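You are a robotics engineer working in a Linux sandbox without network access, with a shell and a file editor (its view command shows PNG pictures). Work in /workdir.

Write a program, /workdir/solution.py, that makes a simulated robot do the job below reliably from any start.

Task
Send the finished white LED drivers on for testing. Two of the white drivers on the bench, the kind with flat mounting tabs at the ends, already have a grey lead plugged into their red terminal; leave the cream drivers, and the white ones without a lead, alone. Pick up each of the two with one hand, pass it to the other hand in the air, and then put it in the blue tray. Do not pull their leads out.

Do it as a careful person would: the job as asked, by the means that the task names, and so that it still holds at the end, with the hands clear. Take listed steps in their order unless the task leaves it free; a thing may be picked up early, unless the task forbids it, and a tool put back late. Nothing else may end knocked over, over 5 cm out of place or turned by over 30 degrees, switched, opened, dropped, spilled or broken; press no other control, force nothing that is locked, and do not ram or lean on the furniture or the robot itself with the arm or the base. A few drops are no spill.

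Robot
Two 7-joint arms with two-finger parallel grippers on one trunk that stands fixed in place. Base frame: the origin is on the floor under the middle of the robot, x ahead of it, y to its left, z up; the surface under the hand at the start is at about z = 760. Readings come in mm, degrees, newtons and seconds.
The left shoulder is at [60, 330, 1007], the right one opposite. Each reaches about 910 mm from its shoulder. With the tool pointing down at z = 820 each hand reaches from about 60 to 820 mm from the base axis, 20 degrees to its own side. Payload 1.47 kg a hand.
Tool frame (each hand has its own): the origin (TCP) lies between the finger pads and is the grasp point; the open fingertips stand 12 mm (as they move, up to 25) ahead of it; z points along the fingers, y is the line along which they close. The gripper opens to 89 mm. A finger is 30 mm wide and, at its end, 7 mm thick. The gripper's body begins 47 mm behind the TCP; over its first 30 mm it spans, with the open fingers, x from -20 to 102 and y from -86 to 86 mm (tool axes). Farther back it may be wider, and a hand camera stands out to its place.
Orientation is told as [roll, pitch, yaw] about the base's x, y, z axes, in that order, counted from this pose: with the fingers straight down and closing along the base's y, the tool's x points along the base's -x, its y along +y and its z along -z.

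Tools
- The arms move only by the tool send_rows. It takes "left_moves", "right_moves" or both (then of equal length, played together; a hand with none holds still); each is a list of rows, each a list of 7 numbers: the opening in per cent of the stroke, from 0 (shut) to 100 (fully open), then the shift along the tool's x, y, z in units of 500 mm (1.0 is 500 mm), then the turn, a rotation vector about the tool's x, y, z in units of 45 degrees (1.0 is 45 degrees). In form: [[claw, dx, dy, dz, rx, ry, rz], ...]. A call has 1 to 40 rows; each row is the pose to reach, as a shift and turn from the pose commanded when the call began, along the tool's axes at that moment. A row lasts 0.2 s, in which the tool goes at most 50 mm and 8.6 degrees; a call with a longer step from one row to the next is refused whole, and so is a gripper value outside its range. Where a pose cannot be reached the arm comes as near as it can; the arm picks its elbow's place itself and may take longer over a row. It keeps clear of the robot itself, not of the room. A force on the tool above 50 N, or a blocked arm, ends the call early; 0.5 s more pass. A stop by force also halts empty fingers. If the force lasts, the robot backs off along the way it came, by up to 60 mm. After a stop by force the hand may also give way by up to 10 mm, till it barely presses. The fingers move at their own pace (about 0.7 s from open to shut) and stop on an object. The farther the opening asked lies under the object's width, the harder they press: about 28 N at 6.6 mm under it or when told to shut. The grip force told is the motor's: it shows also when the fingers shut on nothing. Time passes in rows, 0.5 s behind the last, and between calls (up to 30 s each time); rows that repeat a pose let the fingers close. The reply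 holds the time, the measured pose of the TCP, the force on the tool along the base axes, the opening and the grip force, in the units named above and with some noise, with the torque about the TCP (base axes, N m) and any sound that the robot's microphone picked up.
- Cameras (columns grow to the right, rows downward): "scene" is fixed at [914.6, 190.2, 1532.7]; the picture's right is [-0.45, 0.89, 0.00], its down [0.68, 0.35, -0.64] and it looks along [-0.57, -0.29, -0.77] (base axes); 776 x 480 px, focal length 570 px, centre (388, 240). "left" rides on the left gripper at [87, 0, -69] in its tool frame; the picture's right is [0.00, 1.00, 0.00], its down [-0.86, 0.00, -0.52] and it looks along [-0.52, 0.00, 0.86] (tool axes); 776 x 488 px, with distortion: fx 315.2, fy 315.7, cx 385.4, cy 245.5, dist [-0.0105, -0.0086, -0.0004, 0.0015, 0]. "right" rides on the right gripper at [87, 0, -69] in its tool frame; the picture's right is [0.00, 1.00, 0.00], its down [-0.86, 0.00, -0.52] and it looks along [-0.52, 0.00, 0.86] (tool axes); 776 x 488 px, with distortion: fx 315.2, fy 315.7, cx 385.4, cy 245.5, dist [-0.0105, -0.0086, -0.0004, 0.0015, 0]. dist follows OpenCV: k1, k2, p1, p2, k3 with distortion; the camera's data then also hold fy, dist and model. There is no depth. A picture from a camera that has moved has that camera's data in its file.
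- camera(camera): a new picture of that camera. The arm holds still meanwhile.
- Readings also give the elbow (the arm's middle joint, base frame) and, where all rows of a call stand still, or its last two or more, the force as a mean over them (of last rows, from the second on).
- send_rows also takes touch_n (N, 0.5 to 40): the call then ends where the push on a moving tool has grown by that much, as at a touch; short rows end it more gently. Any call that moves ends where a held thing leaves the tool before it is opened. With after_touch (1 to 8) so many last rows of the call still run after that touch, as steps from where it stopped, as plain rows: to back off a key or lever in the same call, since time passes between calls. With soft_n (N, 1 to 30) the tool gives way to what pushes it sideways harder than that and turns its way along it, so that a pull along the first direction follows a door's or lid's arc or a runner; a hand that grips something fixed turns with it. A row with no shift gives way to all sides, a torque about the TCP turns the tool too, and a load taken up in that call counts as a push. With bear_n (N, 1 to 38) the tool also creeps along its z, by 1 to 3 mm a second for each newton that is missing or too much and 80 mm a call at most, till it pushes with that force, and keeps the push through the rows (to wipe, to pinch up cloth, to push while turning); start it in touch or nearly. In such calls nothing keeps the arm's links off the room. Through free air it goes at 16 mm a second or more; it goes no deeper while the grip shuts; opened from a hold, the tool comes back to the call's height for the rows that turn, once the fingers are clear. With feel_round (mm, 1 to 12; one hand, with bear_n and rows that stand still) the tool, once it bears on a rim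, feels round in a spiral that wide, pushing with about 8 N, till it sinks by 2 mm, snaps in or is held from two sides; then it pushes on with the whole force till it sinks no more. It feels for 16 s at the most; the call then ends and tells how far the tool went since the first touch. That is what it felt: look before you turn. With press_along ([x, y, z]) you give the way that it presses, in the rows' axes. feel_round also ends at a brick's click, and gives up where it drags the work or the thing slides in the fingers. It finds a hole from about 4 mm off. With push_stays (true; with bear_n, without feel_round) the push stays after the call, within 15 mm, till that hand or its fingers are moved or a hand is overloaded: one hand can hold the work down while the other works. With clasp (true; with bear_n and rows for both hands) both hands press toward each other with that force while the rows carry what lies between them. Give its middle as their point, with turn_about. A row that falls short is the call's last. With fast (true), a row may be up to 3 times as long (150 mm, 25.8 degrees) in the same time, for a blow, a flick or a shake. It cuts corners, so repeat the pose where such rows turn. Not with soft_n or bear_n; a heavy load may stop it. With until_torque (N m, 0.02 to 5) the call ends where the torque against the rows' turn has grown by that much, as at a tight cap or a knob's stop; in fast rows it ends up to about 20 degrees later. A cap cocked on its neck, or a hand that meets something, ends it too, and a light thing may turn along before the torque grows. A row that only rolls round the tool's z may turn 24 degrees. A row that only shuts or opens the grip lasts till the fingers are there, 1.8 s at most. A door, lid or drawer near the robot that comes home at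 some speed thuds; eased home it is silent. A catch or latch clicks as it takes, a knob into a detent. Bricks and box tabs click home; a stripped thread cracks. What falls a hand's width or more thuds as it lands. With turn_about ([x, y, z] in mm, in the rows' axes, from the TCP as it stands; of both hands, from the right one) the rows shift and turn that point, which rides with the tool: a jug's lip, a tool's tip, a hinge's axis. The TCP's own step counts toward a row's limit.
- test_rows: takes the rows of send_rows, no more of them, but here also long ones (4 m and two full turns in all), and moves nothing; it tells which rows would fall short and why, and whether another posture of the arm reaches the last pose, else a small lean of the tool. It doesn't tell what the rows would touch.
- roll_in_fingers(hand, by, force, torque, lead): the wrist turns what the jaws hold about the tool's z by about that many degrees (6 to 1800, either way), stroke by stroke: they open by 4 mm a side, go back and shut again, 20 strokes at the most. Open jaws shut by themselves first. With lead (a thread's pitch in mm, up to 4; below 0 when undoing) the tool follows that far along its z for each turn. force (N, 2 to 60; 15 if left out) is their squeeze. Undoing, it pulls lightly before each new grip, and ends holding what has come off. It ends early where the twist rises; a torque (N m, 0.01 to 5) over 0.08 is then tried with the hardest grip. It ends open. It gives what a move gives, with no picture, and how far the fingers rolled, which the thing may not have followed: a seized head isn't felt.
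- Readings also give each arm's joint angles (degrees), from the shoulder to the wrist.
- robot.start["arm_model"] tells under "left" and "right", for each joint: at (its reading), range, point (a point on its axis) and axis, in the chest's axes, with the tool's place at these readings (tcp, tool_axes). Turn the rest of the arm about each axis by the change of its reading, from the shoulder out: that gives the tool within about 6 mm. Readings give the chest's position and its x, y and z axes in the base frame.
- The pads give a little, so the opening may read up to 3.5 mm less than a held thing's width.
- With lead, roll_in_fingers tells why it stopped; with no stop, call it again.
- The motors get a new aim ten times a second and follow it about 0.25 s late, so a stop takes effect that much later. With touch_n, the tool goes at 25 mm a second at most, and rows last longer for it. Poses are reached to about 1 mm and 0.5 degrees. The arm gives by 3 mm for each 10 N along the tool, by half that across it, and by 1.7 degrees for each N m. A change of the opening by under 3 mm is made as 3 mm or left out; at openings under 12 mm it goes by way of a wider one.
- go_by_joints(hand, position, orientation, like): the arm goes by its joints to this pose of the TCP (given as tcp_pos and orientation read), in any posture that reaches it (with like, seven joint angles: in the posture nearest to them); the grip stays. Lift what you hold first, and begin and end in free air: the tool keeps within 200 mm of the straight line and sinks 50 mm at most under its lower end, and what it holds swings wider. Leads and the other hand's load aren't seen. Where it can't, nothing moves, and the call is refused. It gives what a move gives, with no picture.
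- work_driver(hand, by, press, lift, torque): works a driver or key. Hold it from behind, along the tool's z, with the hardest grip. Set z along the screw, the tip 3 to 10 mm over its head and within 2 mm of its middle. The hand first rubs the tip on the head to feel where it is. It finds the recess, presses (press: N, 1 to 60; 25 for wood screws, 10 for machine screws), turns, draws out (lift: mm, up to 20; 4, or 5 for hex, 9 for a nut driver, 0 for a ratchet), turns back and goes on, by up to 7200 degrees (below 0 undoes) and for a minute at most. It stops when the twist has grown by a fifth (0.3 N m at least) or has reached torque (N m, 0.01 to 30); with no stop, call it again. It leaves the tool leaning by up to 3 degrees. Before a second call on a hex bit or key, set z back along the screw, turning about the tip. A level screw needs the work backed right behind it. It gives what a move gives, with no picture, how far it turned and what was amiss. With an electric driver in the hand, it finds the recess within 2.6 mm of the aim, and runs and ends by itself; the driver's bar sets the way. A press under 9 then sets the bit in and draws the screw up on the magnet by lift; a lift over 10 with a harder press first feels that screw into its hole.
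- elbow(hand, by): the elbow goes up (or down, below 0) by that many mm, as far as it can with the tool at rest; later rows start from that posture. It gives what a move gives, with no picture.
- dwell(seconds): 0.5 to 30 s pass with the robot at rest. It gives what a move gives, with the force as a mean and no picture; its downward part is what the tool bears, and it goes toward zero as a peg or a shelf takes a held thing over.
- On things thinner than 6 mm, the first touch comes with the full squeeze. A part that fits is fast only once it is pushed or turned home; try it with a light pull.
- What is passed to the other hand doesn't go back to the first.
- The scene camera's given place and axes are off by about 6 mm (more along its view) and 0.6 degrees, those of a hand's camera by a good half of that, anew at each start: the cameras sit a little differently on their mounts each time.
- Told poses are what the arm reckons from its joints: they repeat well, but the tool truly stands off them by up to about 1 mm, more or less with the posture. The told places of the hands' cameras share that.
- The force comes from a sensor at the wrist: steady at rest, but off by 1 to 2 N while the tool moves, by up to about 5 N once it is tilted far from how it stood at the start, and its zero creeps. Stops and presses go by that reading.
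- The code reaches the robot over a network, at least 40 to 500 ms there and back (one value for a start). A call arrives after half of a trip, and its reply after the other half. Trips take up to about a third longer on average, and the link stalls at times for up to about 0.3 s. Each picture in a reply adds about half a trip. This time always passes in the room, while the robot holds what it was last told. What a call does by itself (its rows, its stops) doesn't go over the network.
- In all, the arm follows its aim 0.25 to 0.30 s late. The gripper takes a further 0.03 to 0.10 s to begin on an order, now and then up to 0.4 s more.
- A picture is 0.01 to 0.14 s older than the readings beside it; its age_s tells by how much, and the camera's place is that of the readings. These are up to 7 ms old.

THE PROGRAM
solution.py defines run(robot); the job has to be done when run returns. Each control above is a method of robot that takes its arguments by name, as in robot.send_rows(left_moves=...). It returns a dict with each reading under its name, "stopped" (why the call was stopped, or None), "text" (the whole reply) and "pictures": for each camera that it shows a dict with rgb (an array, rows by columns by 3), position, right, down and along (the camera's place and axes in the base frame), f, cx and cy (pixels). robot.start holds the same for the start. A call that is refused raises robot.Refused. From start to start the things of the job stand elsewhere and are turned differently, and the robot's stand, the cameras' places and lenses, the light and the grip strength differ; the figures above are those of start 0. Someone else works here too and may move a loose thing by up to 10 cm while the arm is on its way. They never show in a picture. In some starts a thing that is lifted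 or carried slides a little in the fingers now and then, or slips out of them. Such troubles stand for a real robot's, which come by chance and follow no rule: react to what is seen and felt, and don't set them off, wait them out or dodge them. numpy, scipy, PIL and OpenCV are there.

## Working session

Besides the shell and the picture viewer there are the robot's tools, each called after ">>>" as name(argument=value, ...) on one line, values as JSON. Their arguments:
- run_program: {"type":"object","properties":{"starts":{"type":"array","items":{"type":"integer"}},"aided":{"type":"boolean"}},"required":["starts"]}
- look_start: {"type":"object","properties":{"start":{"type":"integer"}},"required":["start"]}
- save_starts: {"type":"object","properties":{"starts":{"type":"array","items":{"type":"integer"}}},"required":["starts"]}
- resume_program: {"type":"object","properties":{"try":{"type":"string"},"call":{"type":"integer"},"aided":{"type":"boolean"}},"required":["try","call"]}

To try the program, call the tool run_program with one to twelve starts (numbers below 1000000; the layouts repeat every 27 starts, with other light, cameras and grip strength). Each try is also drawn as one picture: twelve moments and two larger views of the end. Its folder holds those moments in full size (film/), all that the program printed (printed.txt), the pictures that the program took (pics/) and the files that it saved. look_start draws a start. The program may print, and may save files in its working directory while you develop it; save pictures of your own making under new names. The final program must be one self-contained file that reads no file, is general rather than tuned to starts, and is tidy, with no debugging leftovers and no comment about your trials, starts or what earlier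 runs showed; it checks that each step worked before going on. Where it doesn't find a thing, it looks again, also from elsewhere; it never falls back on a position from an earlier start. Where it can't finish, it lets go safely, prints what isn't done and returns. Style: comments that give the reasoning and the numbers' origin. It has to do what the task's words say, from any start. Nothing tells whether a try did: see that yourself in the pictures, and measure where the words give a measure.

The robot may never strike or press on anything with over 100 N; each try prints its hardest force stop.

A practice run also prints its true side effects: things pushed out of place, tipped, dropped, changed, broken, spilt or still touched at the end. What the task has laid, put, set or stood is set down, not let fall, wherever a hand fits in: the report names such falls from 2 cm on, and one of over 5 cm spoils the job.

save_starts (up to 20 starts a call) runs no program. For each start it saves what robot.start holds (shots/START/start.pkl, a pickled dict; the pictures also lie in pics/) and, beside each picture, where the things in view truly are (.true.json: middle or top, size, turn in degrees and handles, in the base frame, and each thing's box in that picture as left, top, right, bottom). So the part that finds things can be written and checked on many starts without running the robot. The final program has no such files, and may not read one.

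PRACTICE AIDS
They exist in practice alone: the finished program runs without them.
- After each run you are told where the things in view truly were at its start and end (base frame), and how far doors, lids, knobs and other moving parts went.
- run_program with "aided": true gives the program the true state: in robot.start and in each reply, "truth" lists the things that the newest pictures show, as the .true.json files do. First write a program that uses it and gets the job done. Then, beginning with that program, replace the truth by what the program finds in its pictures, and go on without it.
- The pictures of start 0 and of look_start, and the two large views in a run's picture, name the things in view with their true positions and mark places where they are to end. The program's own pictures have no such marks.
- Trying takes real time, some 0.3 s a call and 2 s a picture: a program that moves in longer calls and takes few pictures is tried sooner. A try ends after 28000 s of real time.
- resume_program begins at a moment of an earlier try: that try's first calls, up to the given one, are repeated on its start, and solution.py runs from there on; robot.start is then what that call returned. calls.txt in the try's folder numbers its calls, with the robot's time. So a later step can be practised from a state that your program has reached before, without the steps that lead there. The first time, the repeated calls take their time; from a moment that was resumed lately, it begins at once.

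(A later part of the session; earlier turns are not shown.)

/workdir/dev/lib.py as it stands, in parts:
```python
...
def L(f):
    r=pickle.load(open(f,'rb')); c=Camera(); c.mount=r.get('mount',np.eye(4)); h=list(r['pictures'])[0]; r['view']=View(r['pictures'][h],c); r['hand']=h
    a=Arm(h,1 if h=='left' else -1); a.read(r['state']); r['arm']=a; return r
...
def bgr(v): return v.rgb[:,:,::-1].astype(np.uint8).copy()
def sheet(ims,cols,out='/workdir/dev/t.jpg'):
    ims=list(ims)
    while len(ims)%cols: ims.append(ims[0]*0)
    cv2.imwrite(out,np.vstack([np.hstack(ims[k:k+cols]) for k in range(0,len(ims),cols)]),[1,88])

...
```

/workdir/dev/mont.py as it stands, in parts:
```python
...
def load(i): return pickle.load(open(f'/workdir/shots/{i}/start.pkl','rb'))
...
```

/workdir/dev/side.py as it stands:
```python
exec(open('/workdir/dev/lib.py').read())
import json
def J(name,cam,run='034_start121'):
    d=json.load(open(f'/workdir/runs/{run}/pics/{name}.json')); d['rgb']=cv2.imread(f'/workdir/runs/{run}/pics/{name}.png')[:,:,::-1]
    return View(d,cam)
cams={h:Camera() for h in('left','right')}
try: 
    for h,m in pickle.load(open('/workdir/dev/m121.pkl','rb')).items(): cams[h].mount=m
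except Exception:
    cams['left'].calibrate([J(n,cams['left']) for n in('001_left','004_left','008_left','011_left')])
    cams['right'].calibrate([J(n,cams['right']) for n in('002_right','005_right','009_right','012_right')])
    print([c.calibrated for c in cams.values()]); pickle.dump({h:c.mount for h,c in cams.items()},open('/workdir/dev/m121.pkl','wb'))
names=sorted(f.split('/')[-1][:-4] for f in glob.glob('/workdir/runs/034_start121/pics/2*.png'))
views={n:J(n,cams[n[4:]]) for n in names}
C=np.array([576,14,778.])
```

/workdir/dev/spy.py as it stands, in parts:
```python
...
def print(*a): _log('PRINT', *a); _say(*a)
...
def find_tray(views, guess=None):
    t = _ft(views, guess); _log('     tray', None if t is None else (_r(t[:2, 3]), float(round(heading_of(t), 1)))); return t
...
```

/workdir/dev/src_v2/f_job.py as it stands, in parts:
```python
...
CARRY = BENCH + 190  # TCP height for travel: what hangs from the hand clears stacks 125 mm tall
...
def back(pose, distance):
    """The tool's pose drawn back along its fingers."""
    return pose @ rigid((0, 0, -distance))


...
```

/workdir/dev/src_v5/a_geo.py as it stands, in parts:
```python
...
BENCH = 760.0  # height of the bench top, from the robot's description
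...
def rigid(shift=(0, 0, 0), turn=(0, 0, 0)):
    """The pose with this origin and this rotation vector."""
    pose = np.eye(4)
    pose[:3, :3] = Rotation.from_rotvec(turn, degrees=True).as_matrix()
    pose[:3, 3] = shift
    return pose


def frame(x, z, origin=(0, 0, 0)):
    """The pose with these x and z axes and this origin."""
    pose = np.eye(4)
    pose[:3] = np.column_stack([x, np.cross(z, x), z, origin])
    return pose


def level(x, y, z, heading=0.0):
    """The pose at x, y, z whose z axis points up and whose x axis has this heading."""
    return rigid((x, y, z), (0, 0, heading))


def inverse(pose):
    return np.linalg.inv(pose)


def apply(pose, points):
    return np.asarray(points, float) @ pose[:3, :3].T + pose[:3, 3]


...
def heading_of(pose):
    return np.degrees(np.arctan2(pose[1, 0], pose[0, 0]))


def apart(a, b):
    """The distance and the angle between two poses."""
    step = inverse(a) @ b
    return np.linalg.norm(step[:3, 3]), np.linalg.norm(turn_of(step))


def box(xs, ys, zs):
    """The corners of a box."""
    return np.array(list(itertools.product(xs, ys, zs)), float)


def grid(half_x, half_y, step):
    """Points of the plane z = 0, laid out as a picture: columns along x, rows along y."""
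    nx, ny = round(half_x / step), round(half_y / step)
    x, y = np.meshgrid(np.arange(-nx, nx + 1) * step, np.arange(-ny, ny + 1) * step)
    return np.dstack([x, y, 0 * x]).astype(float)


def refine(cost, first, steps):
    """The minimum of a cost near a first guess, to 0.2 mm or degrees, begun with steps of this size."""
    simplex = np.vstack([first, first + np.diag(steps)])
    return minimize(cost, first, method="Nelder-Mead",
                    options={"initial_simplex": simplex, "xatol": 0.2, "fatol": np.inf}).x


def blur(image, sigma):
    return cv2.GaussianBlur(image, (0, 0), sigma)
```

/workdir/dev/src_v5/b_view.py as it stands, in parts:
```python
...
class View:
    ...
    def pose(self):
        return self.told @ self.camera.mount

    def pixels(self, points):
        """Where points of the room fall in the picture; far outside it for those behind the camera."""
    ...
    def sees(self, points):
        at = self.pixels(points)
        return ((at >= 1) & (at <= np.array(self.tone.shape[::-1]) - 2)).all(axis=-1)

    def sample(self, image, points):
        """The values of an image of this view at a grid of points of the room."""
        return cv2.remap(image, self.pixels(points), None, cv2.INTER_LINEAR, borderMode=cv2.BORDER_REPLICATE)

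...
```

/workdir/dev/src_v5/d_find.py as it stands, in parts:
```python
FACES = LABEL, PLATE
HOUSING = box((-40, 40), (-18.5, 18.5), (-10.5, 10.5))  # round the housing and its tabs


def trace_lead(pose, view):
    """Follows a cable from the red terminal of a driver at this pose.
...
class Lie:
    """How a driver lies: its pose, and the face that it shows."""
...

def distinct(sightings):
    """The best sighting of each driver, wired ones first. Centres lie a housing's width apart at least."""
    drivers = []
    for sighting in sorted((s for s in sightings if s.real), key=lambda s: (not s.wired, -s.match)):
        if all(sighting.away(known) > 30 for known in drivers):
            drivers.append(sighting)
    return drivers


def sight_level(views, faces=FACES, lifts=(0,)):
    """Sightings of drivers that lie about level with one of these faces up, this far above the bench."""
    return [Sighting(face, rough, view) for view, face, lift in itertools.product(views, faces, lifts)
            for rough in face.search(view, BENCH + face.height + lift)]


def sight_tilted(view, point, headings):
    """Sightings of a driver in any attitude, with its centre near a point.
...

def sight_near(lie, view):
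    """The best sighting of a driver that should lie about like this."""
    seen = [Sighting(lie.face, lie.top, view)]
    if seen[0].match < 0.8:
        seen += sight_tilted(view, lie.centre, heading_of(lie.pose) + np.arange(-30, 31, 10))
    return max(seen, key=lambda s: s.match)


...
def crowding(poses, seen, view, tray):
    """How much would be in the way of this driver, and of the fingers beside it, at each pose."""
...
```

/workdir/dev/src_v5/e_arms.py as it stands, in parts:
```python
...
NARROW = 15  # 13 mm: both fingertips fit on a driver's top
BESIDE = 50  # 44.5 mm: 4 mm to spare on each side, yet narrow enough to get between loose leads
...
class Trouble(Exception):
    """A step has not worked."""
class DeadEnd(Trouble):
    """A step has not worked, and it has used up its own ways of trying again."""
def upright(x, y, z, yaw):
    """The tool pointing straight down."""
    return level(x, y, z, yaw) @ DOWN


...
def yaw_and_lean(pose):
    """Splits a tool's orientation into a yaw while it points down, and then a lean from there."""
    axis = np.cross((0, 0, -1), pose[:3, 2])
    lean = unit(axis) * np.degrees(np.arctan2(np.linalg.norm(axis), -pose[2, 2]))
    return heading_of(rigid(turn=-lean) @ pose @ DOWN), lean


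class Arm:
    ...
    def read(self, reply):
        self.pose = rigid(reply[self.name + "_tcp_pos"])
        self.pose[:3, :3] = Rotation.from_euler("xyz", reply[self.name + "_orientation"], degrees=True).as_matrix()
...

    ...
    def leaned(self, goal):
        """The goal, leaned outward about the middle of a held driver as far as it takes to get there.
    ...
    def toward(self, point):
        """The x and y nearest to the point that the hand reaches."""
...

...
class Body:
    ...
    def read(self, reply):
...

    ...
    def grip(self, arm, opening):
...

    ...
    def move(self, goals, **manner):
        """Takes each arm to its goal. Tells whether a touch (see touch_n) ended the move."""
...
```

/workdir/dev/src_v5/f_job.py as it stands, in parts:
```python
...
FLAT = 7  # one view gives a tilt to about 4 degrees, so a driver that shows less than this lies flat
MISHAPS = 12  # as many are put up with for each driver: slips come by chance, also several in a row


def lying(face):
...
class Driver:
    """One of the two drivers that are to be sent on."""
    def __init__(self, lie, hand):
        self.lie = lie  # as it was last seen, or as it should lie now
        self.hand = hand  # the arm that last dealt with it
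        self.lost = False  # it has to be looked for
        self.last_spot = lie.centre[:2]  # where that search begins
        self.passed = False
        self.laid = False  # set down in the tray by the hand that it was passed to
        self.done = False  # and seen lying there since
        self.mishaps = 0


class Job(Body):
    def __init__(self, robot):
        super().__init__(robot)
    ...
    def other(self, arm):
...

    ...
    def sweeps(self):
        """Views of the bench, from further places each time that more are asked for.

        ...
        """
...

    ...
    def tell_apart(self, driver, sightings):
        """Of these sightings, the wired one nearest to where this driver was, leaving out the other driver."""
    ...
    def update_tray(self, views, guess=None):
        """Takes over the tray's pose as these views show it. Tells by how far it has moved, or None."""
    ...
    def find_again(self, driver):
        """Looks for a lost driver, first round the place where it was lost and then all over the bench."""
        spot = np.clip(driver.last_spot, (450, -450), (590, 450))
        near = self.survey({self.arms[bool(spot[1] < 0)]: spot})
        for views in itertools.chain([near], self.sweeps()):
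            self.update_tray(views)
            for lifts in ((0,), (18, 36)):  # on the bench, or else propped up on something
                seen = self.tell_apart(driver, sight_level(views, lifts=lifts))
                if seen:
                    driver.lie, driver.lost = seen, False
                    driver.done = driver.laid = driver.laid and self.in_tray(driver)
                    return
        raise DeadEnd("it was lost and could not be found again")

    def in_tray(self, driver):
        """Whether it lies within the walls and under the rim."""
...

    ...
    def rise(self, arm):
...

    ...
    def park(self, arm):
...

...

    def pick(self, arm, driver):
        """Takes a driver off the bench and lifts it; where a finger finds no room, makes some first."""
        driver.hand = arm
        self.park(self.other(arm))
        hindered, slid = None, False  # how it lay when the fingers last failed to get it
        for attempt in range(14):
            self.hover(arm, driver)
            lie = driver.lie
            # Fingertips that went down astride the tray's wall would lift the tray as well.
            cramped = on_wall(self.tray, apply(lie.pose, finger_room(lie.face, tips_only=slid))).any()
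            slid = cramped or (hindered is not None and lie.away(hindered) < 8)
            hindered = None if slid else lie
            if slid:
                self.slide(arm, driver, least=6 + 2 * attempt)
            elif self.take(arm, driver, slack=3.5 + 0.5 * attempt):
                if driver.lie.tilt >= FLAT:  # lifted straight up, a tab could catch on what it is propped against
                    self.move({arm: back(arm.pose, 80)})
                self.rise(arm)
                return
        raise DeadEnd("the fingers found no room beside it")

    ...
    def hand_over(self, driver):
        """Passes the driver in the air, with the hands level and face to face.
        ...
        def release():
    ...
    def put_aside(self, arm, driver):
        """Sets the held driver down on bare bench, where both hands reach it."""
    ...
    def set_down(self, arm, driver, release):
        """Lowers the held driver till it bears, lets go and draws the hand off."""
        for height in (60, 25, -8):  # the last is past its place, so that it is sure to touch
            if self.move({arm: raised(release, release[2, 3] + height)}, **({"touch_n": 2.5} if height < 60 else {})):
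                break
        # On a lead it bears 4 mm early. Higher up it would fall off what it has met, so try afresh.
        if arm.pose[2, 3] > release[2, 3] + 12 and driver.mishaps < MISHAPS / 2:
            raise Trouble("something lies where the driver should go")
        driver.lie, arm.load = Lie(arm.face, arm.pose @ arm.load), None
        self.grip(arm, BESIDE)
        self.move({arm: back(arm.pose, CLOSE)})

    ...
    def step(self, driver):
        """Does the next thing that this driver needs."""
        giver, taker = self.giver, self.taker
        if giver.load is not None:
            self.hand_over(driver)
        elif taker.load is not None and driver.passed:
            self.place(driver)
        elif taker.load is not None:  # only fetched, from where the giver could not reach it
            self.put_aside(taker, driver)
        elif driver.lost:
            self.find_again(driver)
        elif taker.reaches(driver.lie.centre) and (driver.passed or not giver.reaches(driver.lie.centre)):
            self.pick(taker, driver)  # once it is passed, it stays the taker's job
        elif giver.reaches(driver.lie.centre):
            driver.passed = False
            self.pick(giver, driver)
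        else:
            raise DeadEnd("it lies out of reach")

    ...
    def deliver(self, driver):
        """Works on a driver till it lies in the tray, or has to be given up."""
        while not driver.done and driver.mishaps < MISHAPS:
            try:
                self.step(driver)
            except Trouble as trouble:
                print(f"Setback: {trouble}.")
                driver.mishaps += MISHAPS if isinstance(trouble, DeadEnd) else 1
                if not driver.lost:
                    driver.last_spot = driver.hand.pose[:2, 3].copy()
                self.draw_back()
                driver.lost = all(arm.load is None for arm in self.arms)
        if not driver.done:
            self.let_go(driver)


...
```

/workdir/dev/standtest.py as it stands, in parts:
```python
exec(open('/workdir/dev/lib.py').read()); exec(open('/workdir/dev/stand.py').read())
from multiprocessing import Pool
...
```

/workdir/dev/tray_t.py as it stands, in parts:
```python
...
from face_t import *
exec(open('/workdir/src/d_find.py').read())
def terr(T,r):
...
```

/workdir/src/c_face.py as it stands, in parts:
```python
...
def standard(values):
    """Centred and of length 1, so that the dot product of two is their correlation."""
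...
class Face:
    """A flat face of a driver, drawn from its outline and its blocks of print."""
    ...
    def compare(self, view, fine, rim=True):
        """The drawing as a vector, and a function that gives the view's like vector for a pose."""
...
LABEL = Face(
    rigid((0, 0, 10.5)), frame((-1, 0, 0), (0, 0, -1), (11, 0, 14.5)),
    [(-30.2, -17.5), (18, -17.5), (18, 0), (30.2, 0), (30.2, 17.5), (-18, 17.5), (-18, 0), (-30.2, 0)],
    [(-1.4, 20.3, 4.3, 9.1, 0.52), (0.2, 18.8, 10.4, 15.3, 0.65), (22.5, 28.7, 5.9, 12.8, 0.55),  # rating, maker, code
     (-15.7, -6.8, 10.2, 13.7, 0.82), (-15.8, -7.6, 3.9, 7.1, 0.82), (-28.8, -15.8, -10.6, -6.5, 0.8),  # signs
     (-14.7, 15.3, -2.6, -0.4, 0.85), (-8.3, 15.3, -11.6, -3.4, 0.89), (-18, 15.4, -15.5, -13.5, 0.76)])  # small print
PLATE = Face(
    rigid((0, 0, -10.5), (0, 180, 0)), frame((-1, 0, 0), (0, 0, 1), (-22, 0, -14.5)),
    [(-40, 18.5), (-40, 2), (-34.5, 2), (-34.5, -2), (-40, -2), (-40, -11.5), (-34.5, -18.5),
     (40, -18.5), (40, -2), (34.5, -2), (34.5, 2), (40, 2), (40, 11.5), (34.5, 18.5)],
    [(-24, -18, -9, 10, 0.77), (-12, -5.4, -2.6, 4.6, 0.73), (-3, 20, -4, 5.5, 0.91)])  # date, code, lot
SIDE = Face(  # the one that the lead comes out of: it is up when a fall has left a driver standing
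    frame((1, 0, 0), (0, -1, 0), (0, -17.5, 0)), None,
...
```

```bash
cd /workdir && python3 - <<'E'
import pickle,numpy as np
rs=pickle.load(open('dev/stand.pkl','rb'))
print('not on wired:')
sel=[r for r in rs if r[7] is not None and not (r[7][0].startswith('wired') and np.linalg.norm(r[7][1][:2]-r[3])<30)]
print(len(sel))
for r in sorted(sel,key=lambda r:-min(r[2]/0.7,np.median(r[6])/0.06))[:10]: print(r[0],r[1],f'm{r[2]:.2f}',r[3],f'v{r[4]:.1f}/{r[5]}',r[6],r[7][0],r[7][1])
print('strict:')
for r in rs:
    if r[2]>0.68 and np.percentile(r[6],25)>0.055: print(r[0],r[1],f'm{r[2]:.2f}',r[3],f'v{r[4]:.1f}/{r[5]}',r[6],r[7] and r[7][1])
E
```

```text
not on wired:
113
uns/027_start7 3 m0.66 [607. 330.] v1.1/3 [0.08, 0.18, 0.21] wired flanged led driver [547. 136. 770.]
uns/026_start6 6 m0.64 [623. 197.] v1.1/3 [0.04, 0.08, 0.19] wired flanged led driver [582. 172. 770.]
uns/026_start6 3 m0.64 [623. 197.] v1.1/3 [0.04, 0.08, 0.19] wired flanged led driver [582. 172. 770.]
uns/030_start8 6 m0.64 [621. 196.] v1.1/3 [0.03, 0.07, 0.2] wired flanged led driver [582. 172. 770.]
uns/030_start8 3 m0.64 [621. 196.] v1.1/3 [0.03, 0.07, 0.2] wired flanged led driver [582. 172. 770.]
uns/027_start7 6 m0.64 [608. 330.] v1.1/2 [0.08, 0.14] flanged led driver [653. 305. 812.]
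uns/027_start7 3 m0.64 [608. 330.] v1.1/2 [0.08, 0.14] flanged led driver [653. 305. 812.]
uns/027_start7 6 m0.63 [608. 330.] v1.0/2 [0.09, 0.2] flanged led driver [653. 305. 812.]
uns/027_start7 3 m0.63 [608. 330.] v1.0/2 [0.09, 0.2] flanged led driver [653. 305. 812.]
uns/030_start4 6 m0.62 [601. 314.] v1.4/2 [0.1, 0.29] flanged led driver [605. 302. 833.]
strict:
uns/025_start1 3 m0.84 [ 547. -120.] v2.1/3 [0.01, 0.25, 0.33] [ 547. -115.  779.]
ns/025_start16 3 m0.81 [ 529. -169.] v1.8/3 [0.01, 0.27, 0.42] [ 528. -165.  776.]
ns/025_start16 6 m0.82 [ 528. -171.] v1.8/3 [0.01, 0.2, 0.34] [ 528. -165.  776.]
ns/025_start16 3 m0.82 [ 528. -171.] v1.8/3 [0.01, 0.2, 0.34] [ 528. -165.  776.]
uns/025_start2 3 m0.82 [496. -81.] v2.2/3 [0.01, 0.29, 0.39] [497. -77. 778.]
ns/025_start24 3 m0.82 [480. -72.] v2.3/3 [0.01, 0.24, 0.41] [479. -68. 779.]
uns/025_start3 3 m0.73 [ 388. -140.] v1.0/3 [0.02, 0.1, 0.21] [ 387. -136.  770.]
uns/025_start3 3 m0.74 [ 395. -146.] v1.2/3 [0.08, 0.09, 0.13] [ 387. -136.  770.]
uns/026_start5 3 m0.72 [ 579. -207.] v1.0/3 [0.02, 0.1, 0.24] [ 583. -220.  770.]
uns/026_start6 3 m0.78 [ 530. -211.] v1.8/3 [0.03, 0.16, 0.34] [ 527. -203.  792.]
uns/026_start9 3 m0.83 [ 606. -108.] v2.5/3 [0.07, 0.18, 0.18] [ 605. -112.  782.]
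uns/027_start7 6 m0.79 [ 601. -129.] v1.3/3 [0.05, 0.08, 0.15] [ 612. -133.  770.]
uns/027_start7 3 m0.79 [ 601. -129.] v1.3/3 [0.05, 0.08, 0.15] [ 612. -133.  770.]
uns/030_start1 3 m0.81 [694.  -4.] v2.0/3 [0.03, 0.15, 0.35] [698. -10. 777.]
ns/030_start13 3 m0.74 [ 533. -184.] v1.3/3 [0.0, 0.13, 0.24] [ 531. -191.  770.]
ns/030_start13 3 m0.79 [600. 126.] v1.9/3 [0.18, 0.22, 0.26] [604. 123. 777.]
s/032_start118 3 m0.78 [ 444. -158.] v1.3/3 [0.01, 0.25, 0.34] [ 443. -151.  774.]
s/032_start118 3 m0.79 [ 443. -158.] v1.5/3 [0.02, 0.23, 0.3] [ 443. -151.  774.]
```

```bash
cd /workdir && python3 - <<'E'
p='src/c_face.py'
s=open(p).read()
i=s.index('SIDE = Face(')
s=s[:i]+'''# The side that the lead comes out of is up when a fall has left a driver standing. Its only ink is the
# red terminal. This grip keeps the hand's body off the lead, and the fingertips 20 mm over the bench.
SIDE = Face(
    frame((1, 0, 0), (0, -1, 0), (0, -17.5, 0)), frame((-1, 0, 0), (0, 1, 0), (-12, -25, 0)),
    [(-31, -10.5), (29, -10.5), (29, 3), (18, 3), (18, 10.5), (-31, 10.5)], [(18, 29, -8, 3, 0.45)])
'''
open(p,'w').write(s)

p='src/d_find.py'
s=open(p).read()
s=s.replace('''def distinct(sightings):''','''class Standing(Lie):
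    """A driver on its side, as several views together show it: one view of that blank side tells too little."""

    def __init__(self, terminal, views):
        """Fits the side round the place of its red terminal."""
        compares = [SIDE.compare(view, 2.4) for view in views]  # so coarse that the lead in front does not count

        def top(at):
            return level(*at[:2], terminal[2], at[2]) @ rigid((-23.5, 2.5, 0))

        def miss(at):
            return -standard(sum(seen(top(at)) for _, seen in compares)) @ compares[0][0]

        def lead(view):  # it may sag any way, so it is traced in the upright plane that faces the camera
            foot = apply(self.pose, (33, 0, 0))
            dx, dy, _ = view.pose[:3, 3] - foot
            return trace_lead(level(*foot, np.degrees(np.arctan2(dx, -dy))) @ rigid((-33, 0, 0), (-90, 0, 0)), view)

        best = refine(miss, min(((*terminal[:2], heading) for heading in range(0, 360, 10)), key=miss), (2, 2, 5))
        super().__init__(SIDE, top(best) @ inverse(SIDE.place))
        self.view = min(views, key=lambda view: np.linalg.norm(view.pixels(terminal) - view.centre))
        self.match, self.course = -miss(best), lead(self.view)[1]
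        self.real = self.match > 0.7  # it gives 0.7 to 0.9, the foot of a stack up to 0.66
        self.wired = self.real and np.median([lead(view)[0] for view in views]) > 0.06


def distinct(sightings):''')
s=s.replace('''def sight_near(lie, view):''','''def sight_rolled(views):
    """Sightings of drivers that are rolled far over, lead upward. They are found by the red terminal on top."""
    ground = REACHED + (0, 0, SIDE.height)
    # Log red over green is 0.8 or more on a terminal. Two views agree on its place only at its true height.
    votes = sum(view.sees(ground) & (view.sample(np.log((view.rgb[..., 0] + 10) / (view.rgb[..., 1] + 10)), ground) > 0.5)
                for view in views)
    votes = blur(np.float32(votes), 1.5)
    for terminal in ground[(votes == cv2.dilate(votes, np.ones((15, 15)))) & (votes > 1.2)]:
        seen = Standing(terminal, [view for view in views if view.sees(terminal)])
        if seen.wired:  # one that leans on something looks much the same, but it also shows a face from above
            leaning = sight_tilted(seen.view, seen.centre, heading_of(seen.pose) + np.arange(-10, 11, 10))
            yield next((s for s in distinct(leaning) if s.wired and s.tilt < 55), seen)


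def sight_near(lie, view):''')
s=s.replace('''HOUSING = box((-40, 40), (-18.5, 18.5), (-10.5, 10.5))  # round the housing and its tabs
''','''HOUSING = box((-40, 40), (-18.5, 18.5), (-10.5, 10.5))  # round the housing and its tabs
''')
s=s.replace("ground = REACHED + (0, 0, SIDE.height)","ground = apply(level(500, 0, BENCH + SIDE.height), grid(450, 750, 2.0))  # all that the arms reach")
s=s.replace('''    votes = sum(view.sees(ground) & (view.sample(np.log((view.rgb[..., 0] + 10) / (view.rgb[..., 1] + 10)), ground) > 0.5)
                for view in views)
    votes = blur(np.float32(votes), 1.5)
''','''    reds = [np.log((view.rgb[..., 0] + 10) / (view.rgb[..., 1] + 10)) for view in views]
    votes = sum(view.sees(ground) & (view.sample(red, ground) > 0.5) for view, red in zip(views, reds))
    votes = blur(np.float32(votes), 1.5)
''')
open(p,'w').write(s)

p='src/f_job.py'
s=open(p).read()
old=s[s.index("        for views in itertools.chain([near], self.sweeps()):"):s.index('        raise DeadEnd("it was lost')]
new='''        every = []
        for views in itertools.chain([near], self.sweeps()):
            self.update_tray(views)
            every += views
            seen = (self.tell_apart(driver, sight_level(views))
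                    or self.tell_apart(driver, sight_level(views, lifts=(18, 36)))  # propped up on something
                    or self.tell_apart(driver, sight_rolled(every)))
            if seen:
                driver.lie, driver.lost = seen, False
                driver.done = driver.laid = driver.laid and self.in_tray(driver)
                return
'''
s=s.replace(old,new)
s=s.replace('''    def pick(self, arm, driver):''','''    def lay_flat(self, arm, driver):
        """Lays a driver that stands on its side down on a face, toward where there is more room.

        It is gripped across its 21 mm, lifted by 4 mm and leaned by 40 degrees. Its balance is
        at 30, so from there it lies down as the fingers leave.
        """
        seen, lift = driver.lie, rigid((0, 0, 4))
        grasp = seen.pose @ SIDE.grip

        def rolled(angle):  # about the lower edge on that side
            edge = seen.pose @ rigid((0, 18.5, -np.copysign(10.5, angle)))
            return edge @ rigid(turn=(angle, 0, 0)) @ inverse(edge)

        def cost(way):  # what lies there, and how far the leaning hand would be from reaching
            tool = rolled(40 * way) @ grasp
            return (crowding([rolled(90 * way) @ seen.pose], seen, seen.view, self.tray)[0]
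                    + 0.02 * apart(arm.leaned(tool), tool)[1])

        arm.opening = BESIDE
        self.rise(arm)
        self.move({arm: upright(*arm.toward(grasp[:2, 3]), CARRY, yaw_and_lean(grasp)[0])})
        if self.move({arm: grasp}, touch_n=4):
            raise Trouble("the fingers did not get beside the standing driver")
        try:
            self.grip(arm, NARROW)
            if not 17 < arm.width < 24:
                raise Trouble("the fingers got no grip on the standing driver")
            self.move({arm: lift @ grasp})
            for way in sorted((1, -1), key=cost):  # the force reads up to 5 N off as the tool tilts
                if not self.move({arm: lift @ rolled(40 * way) @ grasp}, touch_n=8):
                    break
        finally:
            self.grip(arm, 33)  # 4 mm free on each side; more would put the lower finger on the bench
        self.move({arm: back(arm.pose, 80)})
        driver.lie = Lie(LABEL if way > 0 else PLATE, rolled(90 * way) @ seen.pose)

    def pick(self, arm, driver):''')
s=s.replace('''        self.park(self.other(arm))
        hindered, slid''','''        self.park(self.other(arm))
        if driver.lie.face is SIDE:
            self.lay_flat(arm, driver)
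        hindered, slid''')
open(p,'w').write(s)
E
./build.sh dev/spy.py; awk 'length>120{print FILENAME": "FNR": "length}' src/*.py
python3 - <<'E'
exec(open('/workdir/dev/side.py').read())
V=list(views.values())
for nm,vs in (('near',V[:3]),('+s1',V[:9]),('s1R',V[4:9:2]),('all',V)):
    t=time.time(); r=list(sight_rolled(vs)); print(nm,round(time.time()-t,1),[(type(s).__name__,round(s.match,2),s.centre.round(),round(heading_of(s.pose)),round(s.tilt)) for s in r])
ims=[]
for n in ('108_right','119_right','121_right','128_right','137_right','139_right'):
    im=cv2.imread(f'/workdir/runs/034_start121/pics/{n}.png')[60:440,160:620].copy(); cv2.putText(im,n,(3,14),0,0.5,(0,255,255),1); ims.append(im)
sheet(ims,3)
E
cat runs/0[23]*/printed.txt | grep Setback | sed 's/(.*//' | sort | uniq -c | sort -rn
```

```text
1350 solution.py
near 1.4 [('Standing', np.float32(0.78), array([577.,  14., 778.]), -136, 0)]
+s1 2.9 [('Standing', np.float32(0.86), array([577.,  14., 778.]), -135, 0)]
s1R 1.2 [('Standing', np.float32(0.71), array([578.,  14., 778.]), -136, 0)]
all 4.8 [('Standing', np.float32(0.89), array([577.,  13., 778.]), -134, 0)]
     24 Setback: the right arm did not get where it should 
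     23 Setback: the driver slipped out of the right hand.
     23 Setback: the driver slipped out of the left hand.
     14 Setback: laid far out.
      5 Setback: something lies where the driver should go.
      5 Setback: sabotage.
      5 Setback: data.
      4 Setback: the driver is not where it was.
      3 Setback: the tray is not where it was.
      3 Setback: it was lost and could not be found again.
      2 Setback: the driver is not seen lying in the tray.
      1 Setback: it lies out of reach.
```

View /workdir/dev/t.jpg

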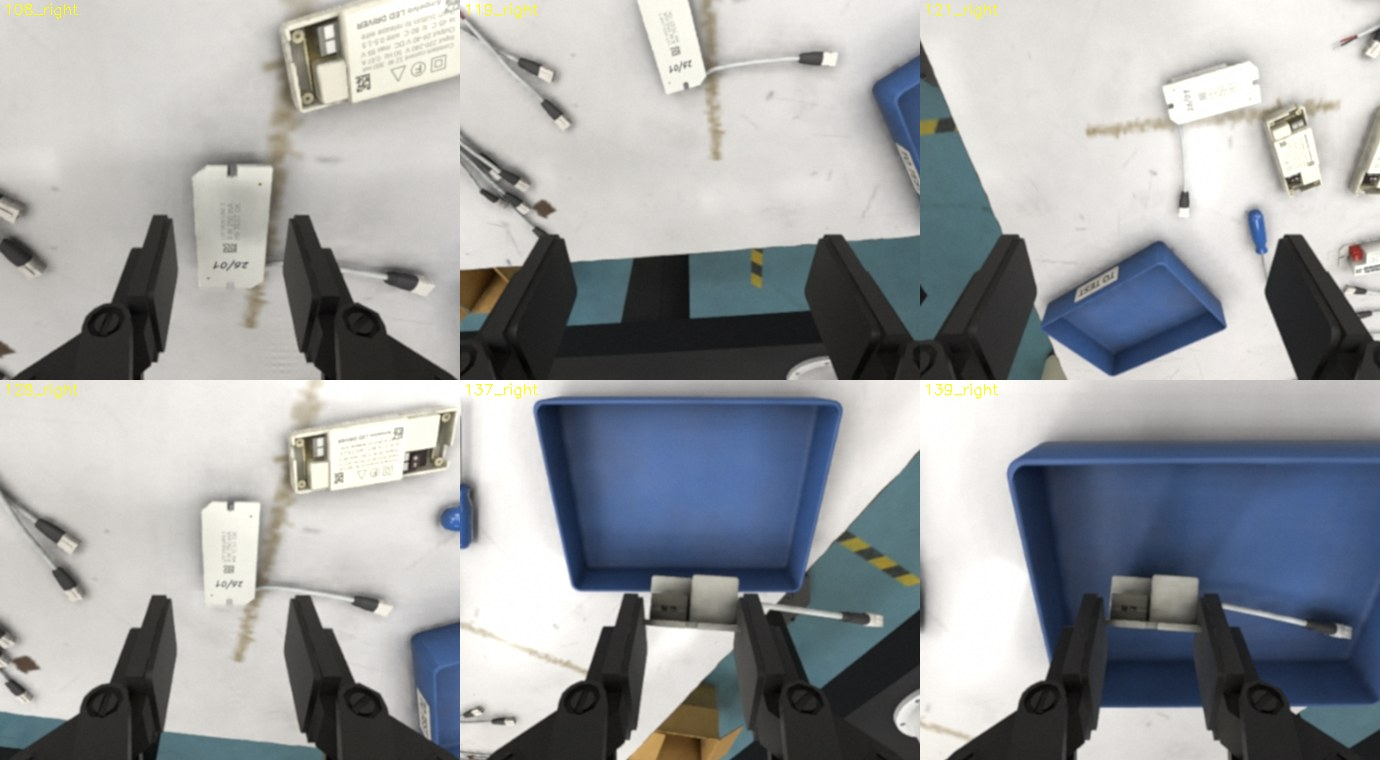

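```bash
cd /workdir && python3 - <<'E'
p='src/f_job.py'
s=open(p).read()
s=s.replace('''        self.mishaps = 0


class Job''','''        self.mishaps = 0
        self.fumbles = 0  # mishaps in a row that left it in the hand


class Job''')
s=s.replace('''MISHAPS = 12  # as many are put up with for each driver: slips come by chance, also several in a row
''','''MISHAPS = 12  # as many are put up with for each driver: slips come by chance, also several in a row
FUMBLES = 2  # fresh looks put right what has shifted; if two do not, the driver has swung round in the fingers
''')
s=s.replace('''        # On a lead it bears 4 mm early. Higher up it would fall off what it has met, so try afresh.
        if arm.pose[2, 3] > release[2, 3] + 12 and driver.mishaps < MISHAPS / 2:
''','''        # On a lead it bears 4 mm early. Higher up it would fall off what it has met, so try afresh;
        # but one that hangs aslant stands on its lower end by then.
        if arm.pose[2, 3] > release[2, 3] + 12 and driver.fumbles < FUMBLES:
''')
s=s.replace('''        if giver.load is not None:
            self.hand_over(driver)
        elif taker.load''','''        if giver.load is not None and driver.fumbles < FUMBLES:
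            self.hand_over(driver)
        elif giver.load is not None:  # to be gripped afresh
            self.put_aside(giver, driver)
        elif taker.load''')
s=s.replace('''                self.step(driver)
            except''','''                self.step(driver)
                driver.fumbles = 0
            except''')
s=s.replace('''                driver.lost = all(arm.load is None for arm in self.arms)
''','''                driver.lost = all(arm.load is None for arm in self.arms)
                driver.fumbles += not driver.lost
''')
open(p,'w').write(s)
E
cat > dev/resume2.py <<'E'

def _fa3(self):
    views = next(self.sweeps()); self.tray = find_tray(views)
    self.giver, self.taker = self.arms; self.meeting = (540, -60)
    self.drivers = [Driver(s, self.giver) for s in distinct(sight_level(views)) if s.wired][:1]
    for d in self.drivers:
        if self.in_tray(d): d.done = d.laid = d.passed = True
    d = Driver(Lie(LABEL, level(540, -100, 770)), self.taker); d.lost = d.passed = True
    self.drivers.insert(0, d)
Job.find_all = _fa3
E
./build.sh dev/spy.py dev/resume2.py
```

```text
1367 solution.py
```

>>> resume_program(try="034_start121", call=167, aided=true)

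```text
start 121: the program ran to its end; ended at 1080 s after 173 calls; force stops 0; side effects: none; picture: runs/035_start121/film.png
truly, at the start (base frame, mm): wired flanged led driver middle [505.0, 127.0, 770.0], turned -137.0 degrees; tray wired top [543.0, -417.0, 763.0], turned -149.0 degrees; wired flanged led driver middle [582.0, 222.0, 770.0], turned 147.0 degrees; lead plug middle [451.0, 51.0, 764.0], turned to -0.7 degrees (shut 0.0, open 75.0); lead plug middle [503.0, 64.0, 766.0], turned to -0.2 degrees (shut 0.0, open 75.0); lead plug middle [512.0, 86.0, 769.0], turned to -1.4 degrees (shut 0.0, open 75.0); lead cable middle [498.0, 74.0, 762.0], turned to -0.6 degrees (shut 0.0, open 75.0); lead plug middle [532.0, 55.0, 768.0], turned to -0.5 degrees (shut 0.0, open 75.0); terminal release button middle [493.0, 153.0, 775.0], slid to -0.0 (shut 0.0, open 2.0); output lead middle [536.0, 88.0, 762.0], turned -68.0 degrees; lead plug middle [549.0, 76.0, 764.0], turned to 0.0 degrees (shut 0.0, open 75.0); lead cable middle [549.0, 90.0, 765.0], turned to -0.2 degrees (shut 0.0, open 75.0); TO TEST tray middle [543.0, -417.0, 780.0], turned -149.0 degrees; lead cable middle [561.0, 105.0, 767.0], turned to -1.2 degrees (shut 0.0, open 75.0); output lead middle [502.0, 166.0, 772.0], turned -137.0 degrees; lead cable middle [573.0, 88.0, 768.0], turned to -1.0 degrees (shut 0.0, open 75.0)
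truly, at the end (base frame, mm): wired flanged led driver middle [601.0, -418.0, 774.0], turned 35.0 degrees; tray wired top [543.0, -417.0, 763.0], turned -149.0 degrees; wired flanged led driver middle [577.0, 14.0, 778.0], turned 135.0 degrees; terminal screwdriver middle [469.0, 489.0, 768.0], turned 60.0 degrees; lead plug middle [483.0, -443.0, 771.0], turned to -1.8 degrees (shut 0.0, open 75.0); lead cable middle [532.0, -422.0, 771.0], turned to -3.6 degrees (shut 0.0, open 75.0); TO TEST tray middle [543.0, -417.0, 780.0], turned -149.0 degrees; flanged led driver middle [634.0, 335.0, 874.0], turned 30.0 degrees; flanged led driver middle [633.0, 337.0, 853.0], turned 30.0 degrees; flanged led driver middle [605.0, 302.0, 833.0], turned 27.0 degrees; led driver middle [566.0, 433.0, 770.0], turned -157.0 degrees; flanged led driver middle [603.0, 305.0, 812.0], turned 28.0 degrees; flanged led driver middle [633.0, 336.0, 833.0], turned 30.0 degrees; flanged led driver middle [670.0, 350.0, 874.0], turned 30.0 degrees; flanged led driver middle [632.0, 338.0, 812.0], turned 31.0 degrees; flanged led driver middle [604.0, 303.0, 791.0], turned 28.0 degrees
truly, parts that move: lead plug turns from 0 (shut) to 75 (open) degrees: -0.7 at the start, -0.7 to -0.6 on the way, -0.6 at the end; lead plug turns from 0 (shut) to 75 (open) degrees: -0.2 at the start, -0.2 to -0.2 on the way, -0.2 at the end; lead plug turns from 0 (shut) to 75 (open) degrees: -1.4 at the start, -1.4 to -1.4 on the way, -1.4 at the end; lead cable turns from 0 (shut) to 75 (open) degrees: -0.6 at the start, -0.6 to -0.6 on the way, -0.6 at the end; lead plug turns from 0 (shut) to 75 (open) degrees: -0.5 at the start, -0.5 to -0.5 on the way, -0.5 at the end; terminal release button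 slides from 0 (shut) to 2 (open) mm: -0 at the start, -0 to -0 on the way, -0 at the end; lead plug turns from 0 (shut) to 75 (open) degrees: 0 at the start, 0 to 0 on the way, 0 at the end; lead cable turns from 0 (shut) to 75 (open) degrees: -0.2 at the start, -0.2 to -0.2 on the way, -0.2 at the end
Setback: the fingers did not get beside the standing driver.
Setback: the fingers did not get beside the standing driver.
Setback: the fingers did not get beside the standing driver.
Setback: the fingers did not get beside the standing driver.
Setback: the fingers did not get beside the standing driver.
Setback: the fingers did not get beside the standing driver.
Setback: the fingers did not get beside the standing driver.
Setback: the fingers did not get beside the standing driver.
Setback: the fingers did not get beside the standing driver.
Setback: the fingers did not get beside the standing driver.
Setback: the fingers did not get beside the standing driver.
Setback: the fingers did not get beside the standing driver.
Not done: 1 of the two drivers not set down in the tray.
```

```bash
cd /workdir && grep -n -E "lay_flat|PRINT" runs/035_start121/log.txt | head -14 | cut -c1-220; grep -n -A3 -B1 "lay_flat" runs/035_start121/log.txt | head -12 | cut -c1-200
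```

```text
27:#20 t=430.1 send pick>lay_flat r[583.8,22.6,949.4][0,-0,-134] w44.9 F[0,-1,1] J[31,33,3,73,-2,73,-10] 
28:#21 t=436.1 send pick>lay_flat r[584.6,22.7,824.2][0,-0,-134] w44.9 F[0,-1,1] J[31,40,3,83,-3,56,-10] ose now lies on the row's line, as far along as the tool got
29:PRINT Setback: the fingers did not get beside the standing driver.
43:#34 t=491.5 send pick>lay_flat r[586.5,21.5,950.8][-0,-0,-135] w44.9 F[0,-1,0] J[29,34,5,72,-2,73,-10] 
44:#35 t=497.6 send pick>lay_flat r[586.4,20.9,824.5][-0,0,-135] w44.9 F[0,-1,1] J[29,40,5,83,-3,56,-9] ose now lies on the row's line, as far along as the tool got
45:PRINT Setback: the fingers did not get beside the standing driver.
58:#47 t=549.0 send pick>lay_flat r[587.6,20.1,949.2][0,0,-135] w44.9 F[0,-1,1] J[29,33,5,73,-3,73,-9] 
59:#48 t=555.1 send pick>lay_flat r[585.3,21.3,823.9][0,-0,-135] w44.9 F[0,-1,2] J[29,40,5,83,-4,56,-8] ose now lies on the row's line, as far along as the tool got
60:PRINT Setback: the fingers did not get beside the standing driver.
74:#61 t=608.0 send pick>lay_flat r[588.2,21.1,949.3][0,0,-135] w44.9 F[0,-1,1] J[27,34,8,72,-5,73,-8] 
75:#62 t=614.1 send pick>lay_flat r[586.1,20,824.3][0,-0,-135] w44.9 F[0,-1,1] J[29,40,5,83,-4,56,-8] ose now lies on the row's line, as far along as the tool got
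76:PRINT Setback: the fingers did not get beside the standing driver.
89:#74 t=665.5 send pick>lay_flat r[587.2,20.1,948.7][0,0,-135] w44.9 F[-0,-1,1] J[27,34,9,73,-5,73,-8] 
90:#75 t=671.6 send pick>lay_flat r[586.4,21.4,823.8][0,-0,-135] w44.9 F[-0,-1,2] J[29,40,6,82,-5,57,-8] ose now lies on the row's line, as far along as the tool got
26-#19 t=427.8 send pick>park l[400,400,999.2][0,-0,-180] w88.8 F[-0,-0,0] J[-48,-29,30,135,15,71,-26] 
27:#20 t=430.1 send pick>lay_flat r[583.8,22.6,949.4][0,-0,-134] w44.9 F[0,-1,1] J[31,33,3,73,-2,73,-10] 
28:#21 t=436.1 send pick>lay_flat r[584.6,22.7,824.2][0,-0,-134] w44.9 F[0,-1,1] J[31,40,3,83,-3,56,-10] ose now lies on the row's line, as far along as the tool got
29-PRINT Setback: the fingers did not get beside the standing driver.
30-#22 t=437.5 send draw_back r[584.3,22.3,904.1][-0,0,-134] w44.9 F[0,-1,1] J[30,34,4,79,-2,65,-10] 
31-#23 t=438.8 send draw_back>park>rise r[584.4,22.8,950.3][-0,0,-134] w44.9 F[0,-0,1] J[30,33,4,73,-2,72,-10] 
--
42-#33 t=487.9 go_b pick>park l[400.4,400.9,1001][0,0,180] w88.8 F[0,-0,-0] J[5,-25,-14,135,-6,70,-5] 
43:#34 t=491.5 send pick>lay_flat r[586.5,21.5,950.8][-0,-0,-135] w44.9 F[0,-1,0] J[29,34,5,72,-2,73,-10] 
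44:#35 t=497.6 send pick>lay_flat r[586.4,20.9,824.5][-0,0,-135] w44.9 F[0,-1,1] J[29,40,5,83,-3,56,-9] ose now lies on the row's line, as far along as the tool got
45-PRINT Setback: the fingers did not get beside the standing driver.
46-#36 t=499.1 send draw_back r[586.3,20.5,904.9][0,0,-135] w44.9 F[0,-1,1] J[29,34,5,78,-3,66,-9] 
```

```bash
cd /workdir && python3 - <<'E'
p='src/c_face.py'
s=open(p).read()
i=s.index('# The side that the lead')
s=s[:i]+'''# The side that the lead comes out of is up when a fall has left a driver standing. Its only ink is the
# red terminal. The grip is pitched so that the wrist, 45 mm in radius, passes the upright lead's plug.
SIDE = Face(
    frame((1, 0, 0), (0, -1, 0), (0, -17.5, 0)), frame((-1, 0, 0), (0, 1, 0), (-19, -26, 0)) @ rigid(turn=(0, -12, 0)),
    [(-31, -10.5), (29, -10.5), (29, 3), (18, 3), (18, 10.5), (-31, 10.5)], [(18, 29, -8, 3, 0.45)])
'''
open(p,'w').write(s)
p='src/f_job.py'
s=open(p).read()
s=s.replace('''        self.move({arm: upright(*arm.toward(grasp[:2, 3]), CARRY, yaw_and_lean(grasp)[0])})
        if self.move({arm: grasp}, touch_n=4):''','''        self.move({arm: rigid((*arm.toward(grasp[:2, 3]), CARRY) - grasp[:3, 3]) @ grasp})
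        if self.move({arm: grasp}, touch_n=4):''')
open(p,'w').write(s)
E
cat >> dev/resume2.py <<'E'
MISHAPS = 4
E
./build.sh dev/spy.py dev/resume2.py
```

```text
1368 solution.py
```

>>> resume_program(try="034_start121", call=167, aided=true)

```text
start 121: the program ran to its end; ended at 504 s after 62 calls; force stops 0; side effects: none; picture: runs/036_start121/film.png
truly, at the start (base frame, mm): wired flanged led driver middle [505.0, 127.0, 770.0], turned -137.0 degrees; tray wired top [543.0, -417.0, 763.0], turned -149.0 degrees; wired flanged led driver middle [582.0, 222.0, 770.0], turned 147.0 degrees; lead plug middle [451.0, 51.0, 764.0], turned to -0.7 degrees (shut 0.0, open 75.0); lead plug middle [503.0, 64.0, 766.0], turned to -0.2 degrees (shut 0.0, open 75.0); lead plug middle [512.0, 86.0, 769.0], turned to -1.4 degrees (shut 0.0, open 75.0); lead cable middle [498.0, 74.0, 762.0], turned to -0.6 degrees (shut 0.0, open 75.0); lead plug middle [532.0, 55.0, 768.0], turned to -0.5 degrees (shut 0.0, open 75.0); terminal release button middle [493.0, 153.0, 775.0], slid to -0.0 (shut 0.0, open 2.0); output lead middle [536.0, 88.0, 762.0], turned -68.0 degrees; lead plug middle [549.0, 76.0, 764.0], turned to 0.0 degrees (shut 0.0, open 75.0); lead cable middle [549.0, 90.0, 765.0], turned to -0.2 degrees (shut 0.0, open 75.0); TO TEST tray middle [543.0, -417.0, 780.0], turned -149.0 degrees; lead cable middle [561.0, 105.0, 767.0], turned to -1.2 degrees (shut 0.0, open 75.0); output lead middle [502.0, 166.0, 772.0], turned -137.0 degrees; lead cable middle [573.0, 88.0, 768.0], turned to -1.0 degrees (shut 0.0, open 75.0)
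truly, at the end (base frame, mm): wired flanged led driver middle [601.0, -418.0, 775.0], turned 35.0 degrees; tray wired top [543.0, -417.0, 763.0], turned -149.0 degrees; wired flanged led driver middle [495.0, -431.0, 781.0], turned -151.0 degrees; terminal release button middle [490.0, -403.0, 781.0], slid to -0.0 (shut 0.0, open 2.0); terminal screwdriver middle [469.0, 489.0, 768.0], turned 60.0 degrees; output lead middle [502.0, -393.0, 775.0], turned -151.0 degrees; lead plug middle [483.0, -443.0, 768.0], turned to 2.8 degrees (shut 0.0, open 75.0); lead cable middle [531.0, -376.0, 773.0], turned to -2.6 degrees (shut 0.0, open 75.0); lead cable middle [532.0, -421.0, 769.0], turned to -6.2 degrees (shut 0.0, open 75.0); TO TEST tray middle [543.0, -417.0, 780.0], turned -149.0 degrees; flanged led driver middle [634.0, 335.0, 874.0], turned 30.0 degrees; flanged led driver middle [605.0, 302.0, 833.0], turned 27.0 degrees; terminal release button middle [564.0, 458.0, 779.0], slid to -0.0 (shut 0.0, open 2.0); flanged led driver middle [633.0, 337.0, 853.0], turned 30.0 degrees; led driver middle [566.0, 433.0, 770.0], turned -157.0 degrees; flanged led driver middle [603.0, 305.0, 812.0], turned 28.0 degrees
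truly, parts that move: lead plug turns from 0 (shut) to 75 (open) degrees: -0.7 at the start, -0.7 to -0.6 on the way, -0.6 at the end; lead plug turns from 0 (shut) to 75 (open) degrees: -0.2 at the start, -0.3 to -0.2 on the way, -0.3 at the end; lead plug turns from 0 (shut) to 75 (open) degrees: -1.4 at the start, -1.4 to -1.4 on the way, -1.4 at the end; lead cable turns from 0 (shut) to 75 (open) degrees: -0.6 at the start, -0.6 to -0.6 on the way, -0.6 at the end; lead plug turns from 0 (shut) to 75 (open) degrees: -0.5 at the start, -0.5 to -0.5 on the way, -0.5 at the end; terminal release button slides from 0 (shut) to 2 (open) mm: -0 at the start, -0 to -0 on the way, -0 at the end; lead plug turns from 0 (shut) to 75 (open) degrees: 0 at the start, 0 to 0 on the way, 0 at the end; lead cable turns from 0 (shut) to 75 (open) degrees: -0.2 at the start, -0.3 to -0.2 on the way, -0.3 at the end
Both drivers lie in the tray.
```

```bash
cd /workdir && grep -A16 -m1 "lay_flat" runs/036_start121/log.txt | cut -c1-170; python3 - <<'E'
exec(open('/workdir/dev/lib.py').read())
fs=sorted(glob.glob('/workdir/runs/036_start121/*_r.pkl')); ims=[]
for f in fs:
    r=L(f)
    if 'survey' in r['where']: continue
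    im=bgr(r['view'])[:400,130:650].copy(); cv2.putText(im,f[-8:]+r['where'],(3,14),0,0.45,(0,255,255),1); ims.append(im)
sheet([ims[0],ims[-2],ims[-1]],3)
E
```

```text
#20 t=427.5 send pick>lay_flat r[588.8,27,949.9][1,-9,-134] w44.9 F[0,-1,1] J[33,47,2,49,-4,92,-10] 
#21 t=434.2 send pick>lay_flat r[588.5,27.8,804.3][-0,-12,-133] w44.9 F[0,-1,1] J[33,55,3,59,-4,77,-10] 
#22 t=435.8 send pick>lay_flat>grip r[588.5,27.8,804.4][-0,-12,-133] w20.8 F[0,-1,2] J[33,55,3,59,-4,77,-10] 
#23 t=436.9 send pick>lay_flat r[588.6,27.9,807.4][0,-12,-133] w20.8 F[0,-0,1] J[33,54,3,59,-5,77,-9] 
#24 t=439.1 send pick>lay_flat r[567,48.6,803.4][41,-9,-142] w20.8 F[-0,-2,1] J[56,57,-12,64,-28,77,17] 
#25 t=440.5 send pick>lay_flat>grip r[566.4,49.6,803.4][41,-9,-142] w30.0 F[0,-2,1] J[56,57,-12,64,-28,77,17] 
#26 t=442.0 send pick>lay_flat r[541.4,96.2,863.6][41,-9,-142] w30.0 F[0,-1,1] J[59,59,-11,49,-27,90,14] 
#27 t=443.6 send pick>hover>rise r[540.7,95.8,949.9][41,-6,-141] w44.9 F[0,-2,1] J[60,53,-12,47,-28,95,12] 
#28 t=445.6 send pick>hover r[547.6,26.2,949.9][-0,0,-134] w44.9 F[0,-1,1] J[36,26,0,84,0,69,-10] 
#29 t=448.6 send pick>hover r[546.3,25.5,894.6][-0,-0,-134] w44.9 F[0,-1,1] J[36,29,0,89,0,61,-10] 
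#30 pic 11_r pick>hover>look_again
     seen LABEL [555.3, 34.4, 772.3] hd -134 tilt 4 m 0.89 lead 0.14 err [-0.7, 0.4, 2.3]
#31 t=452.3 send pick>take r[548.2,26.5,833.2][-0,0,-134] w44.9 F[0,-1,1] J[36,33,0,92,0,53,-9] 
#32 pic 12_r pick>take
     seen LABEL [555.3, 33.8, 770.7] hd -134 tilt 3 m 0.87 lead 0.16 err [-0.7, -0.2, 0.7]
#33 t=454.2 send pick>take r[547.4,26.6,815.1][0,0,-134] w44.9 F[0,-1,1] J[36,35,0,93,0,51,-9] 
#34 t=455.9 send pick>take r[547.3,27.1,796.6][0,0,-134] w44.9 F[0,-0,1] J[36,36,0,94,0,48,-9] ose now lies on the row's line, as far along as the tool got
```

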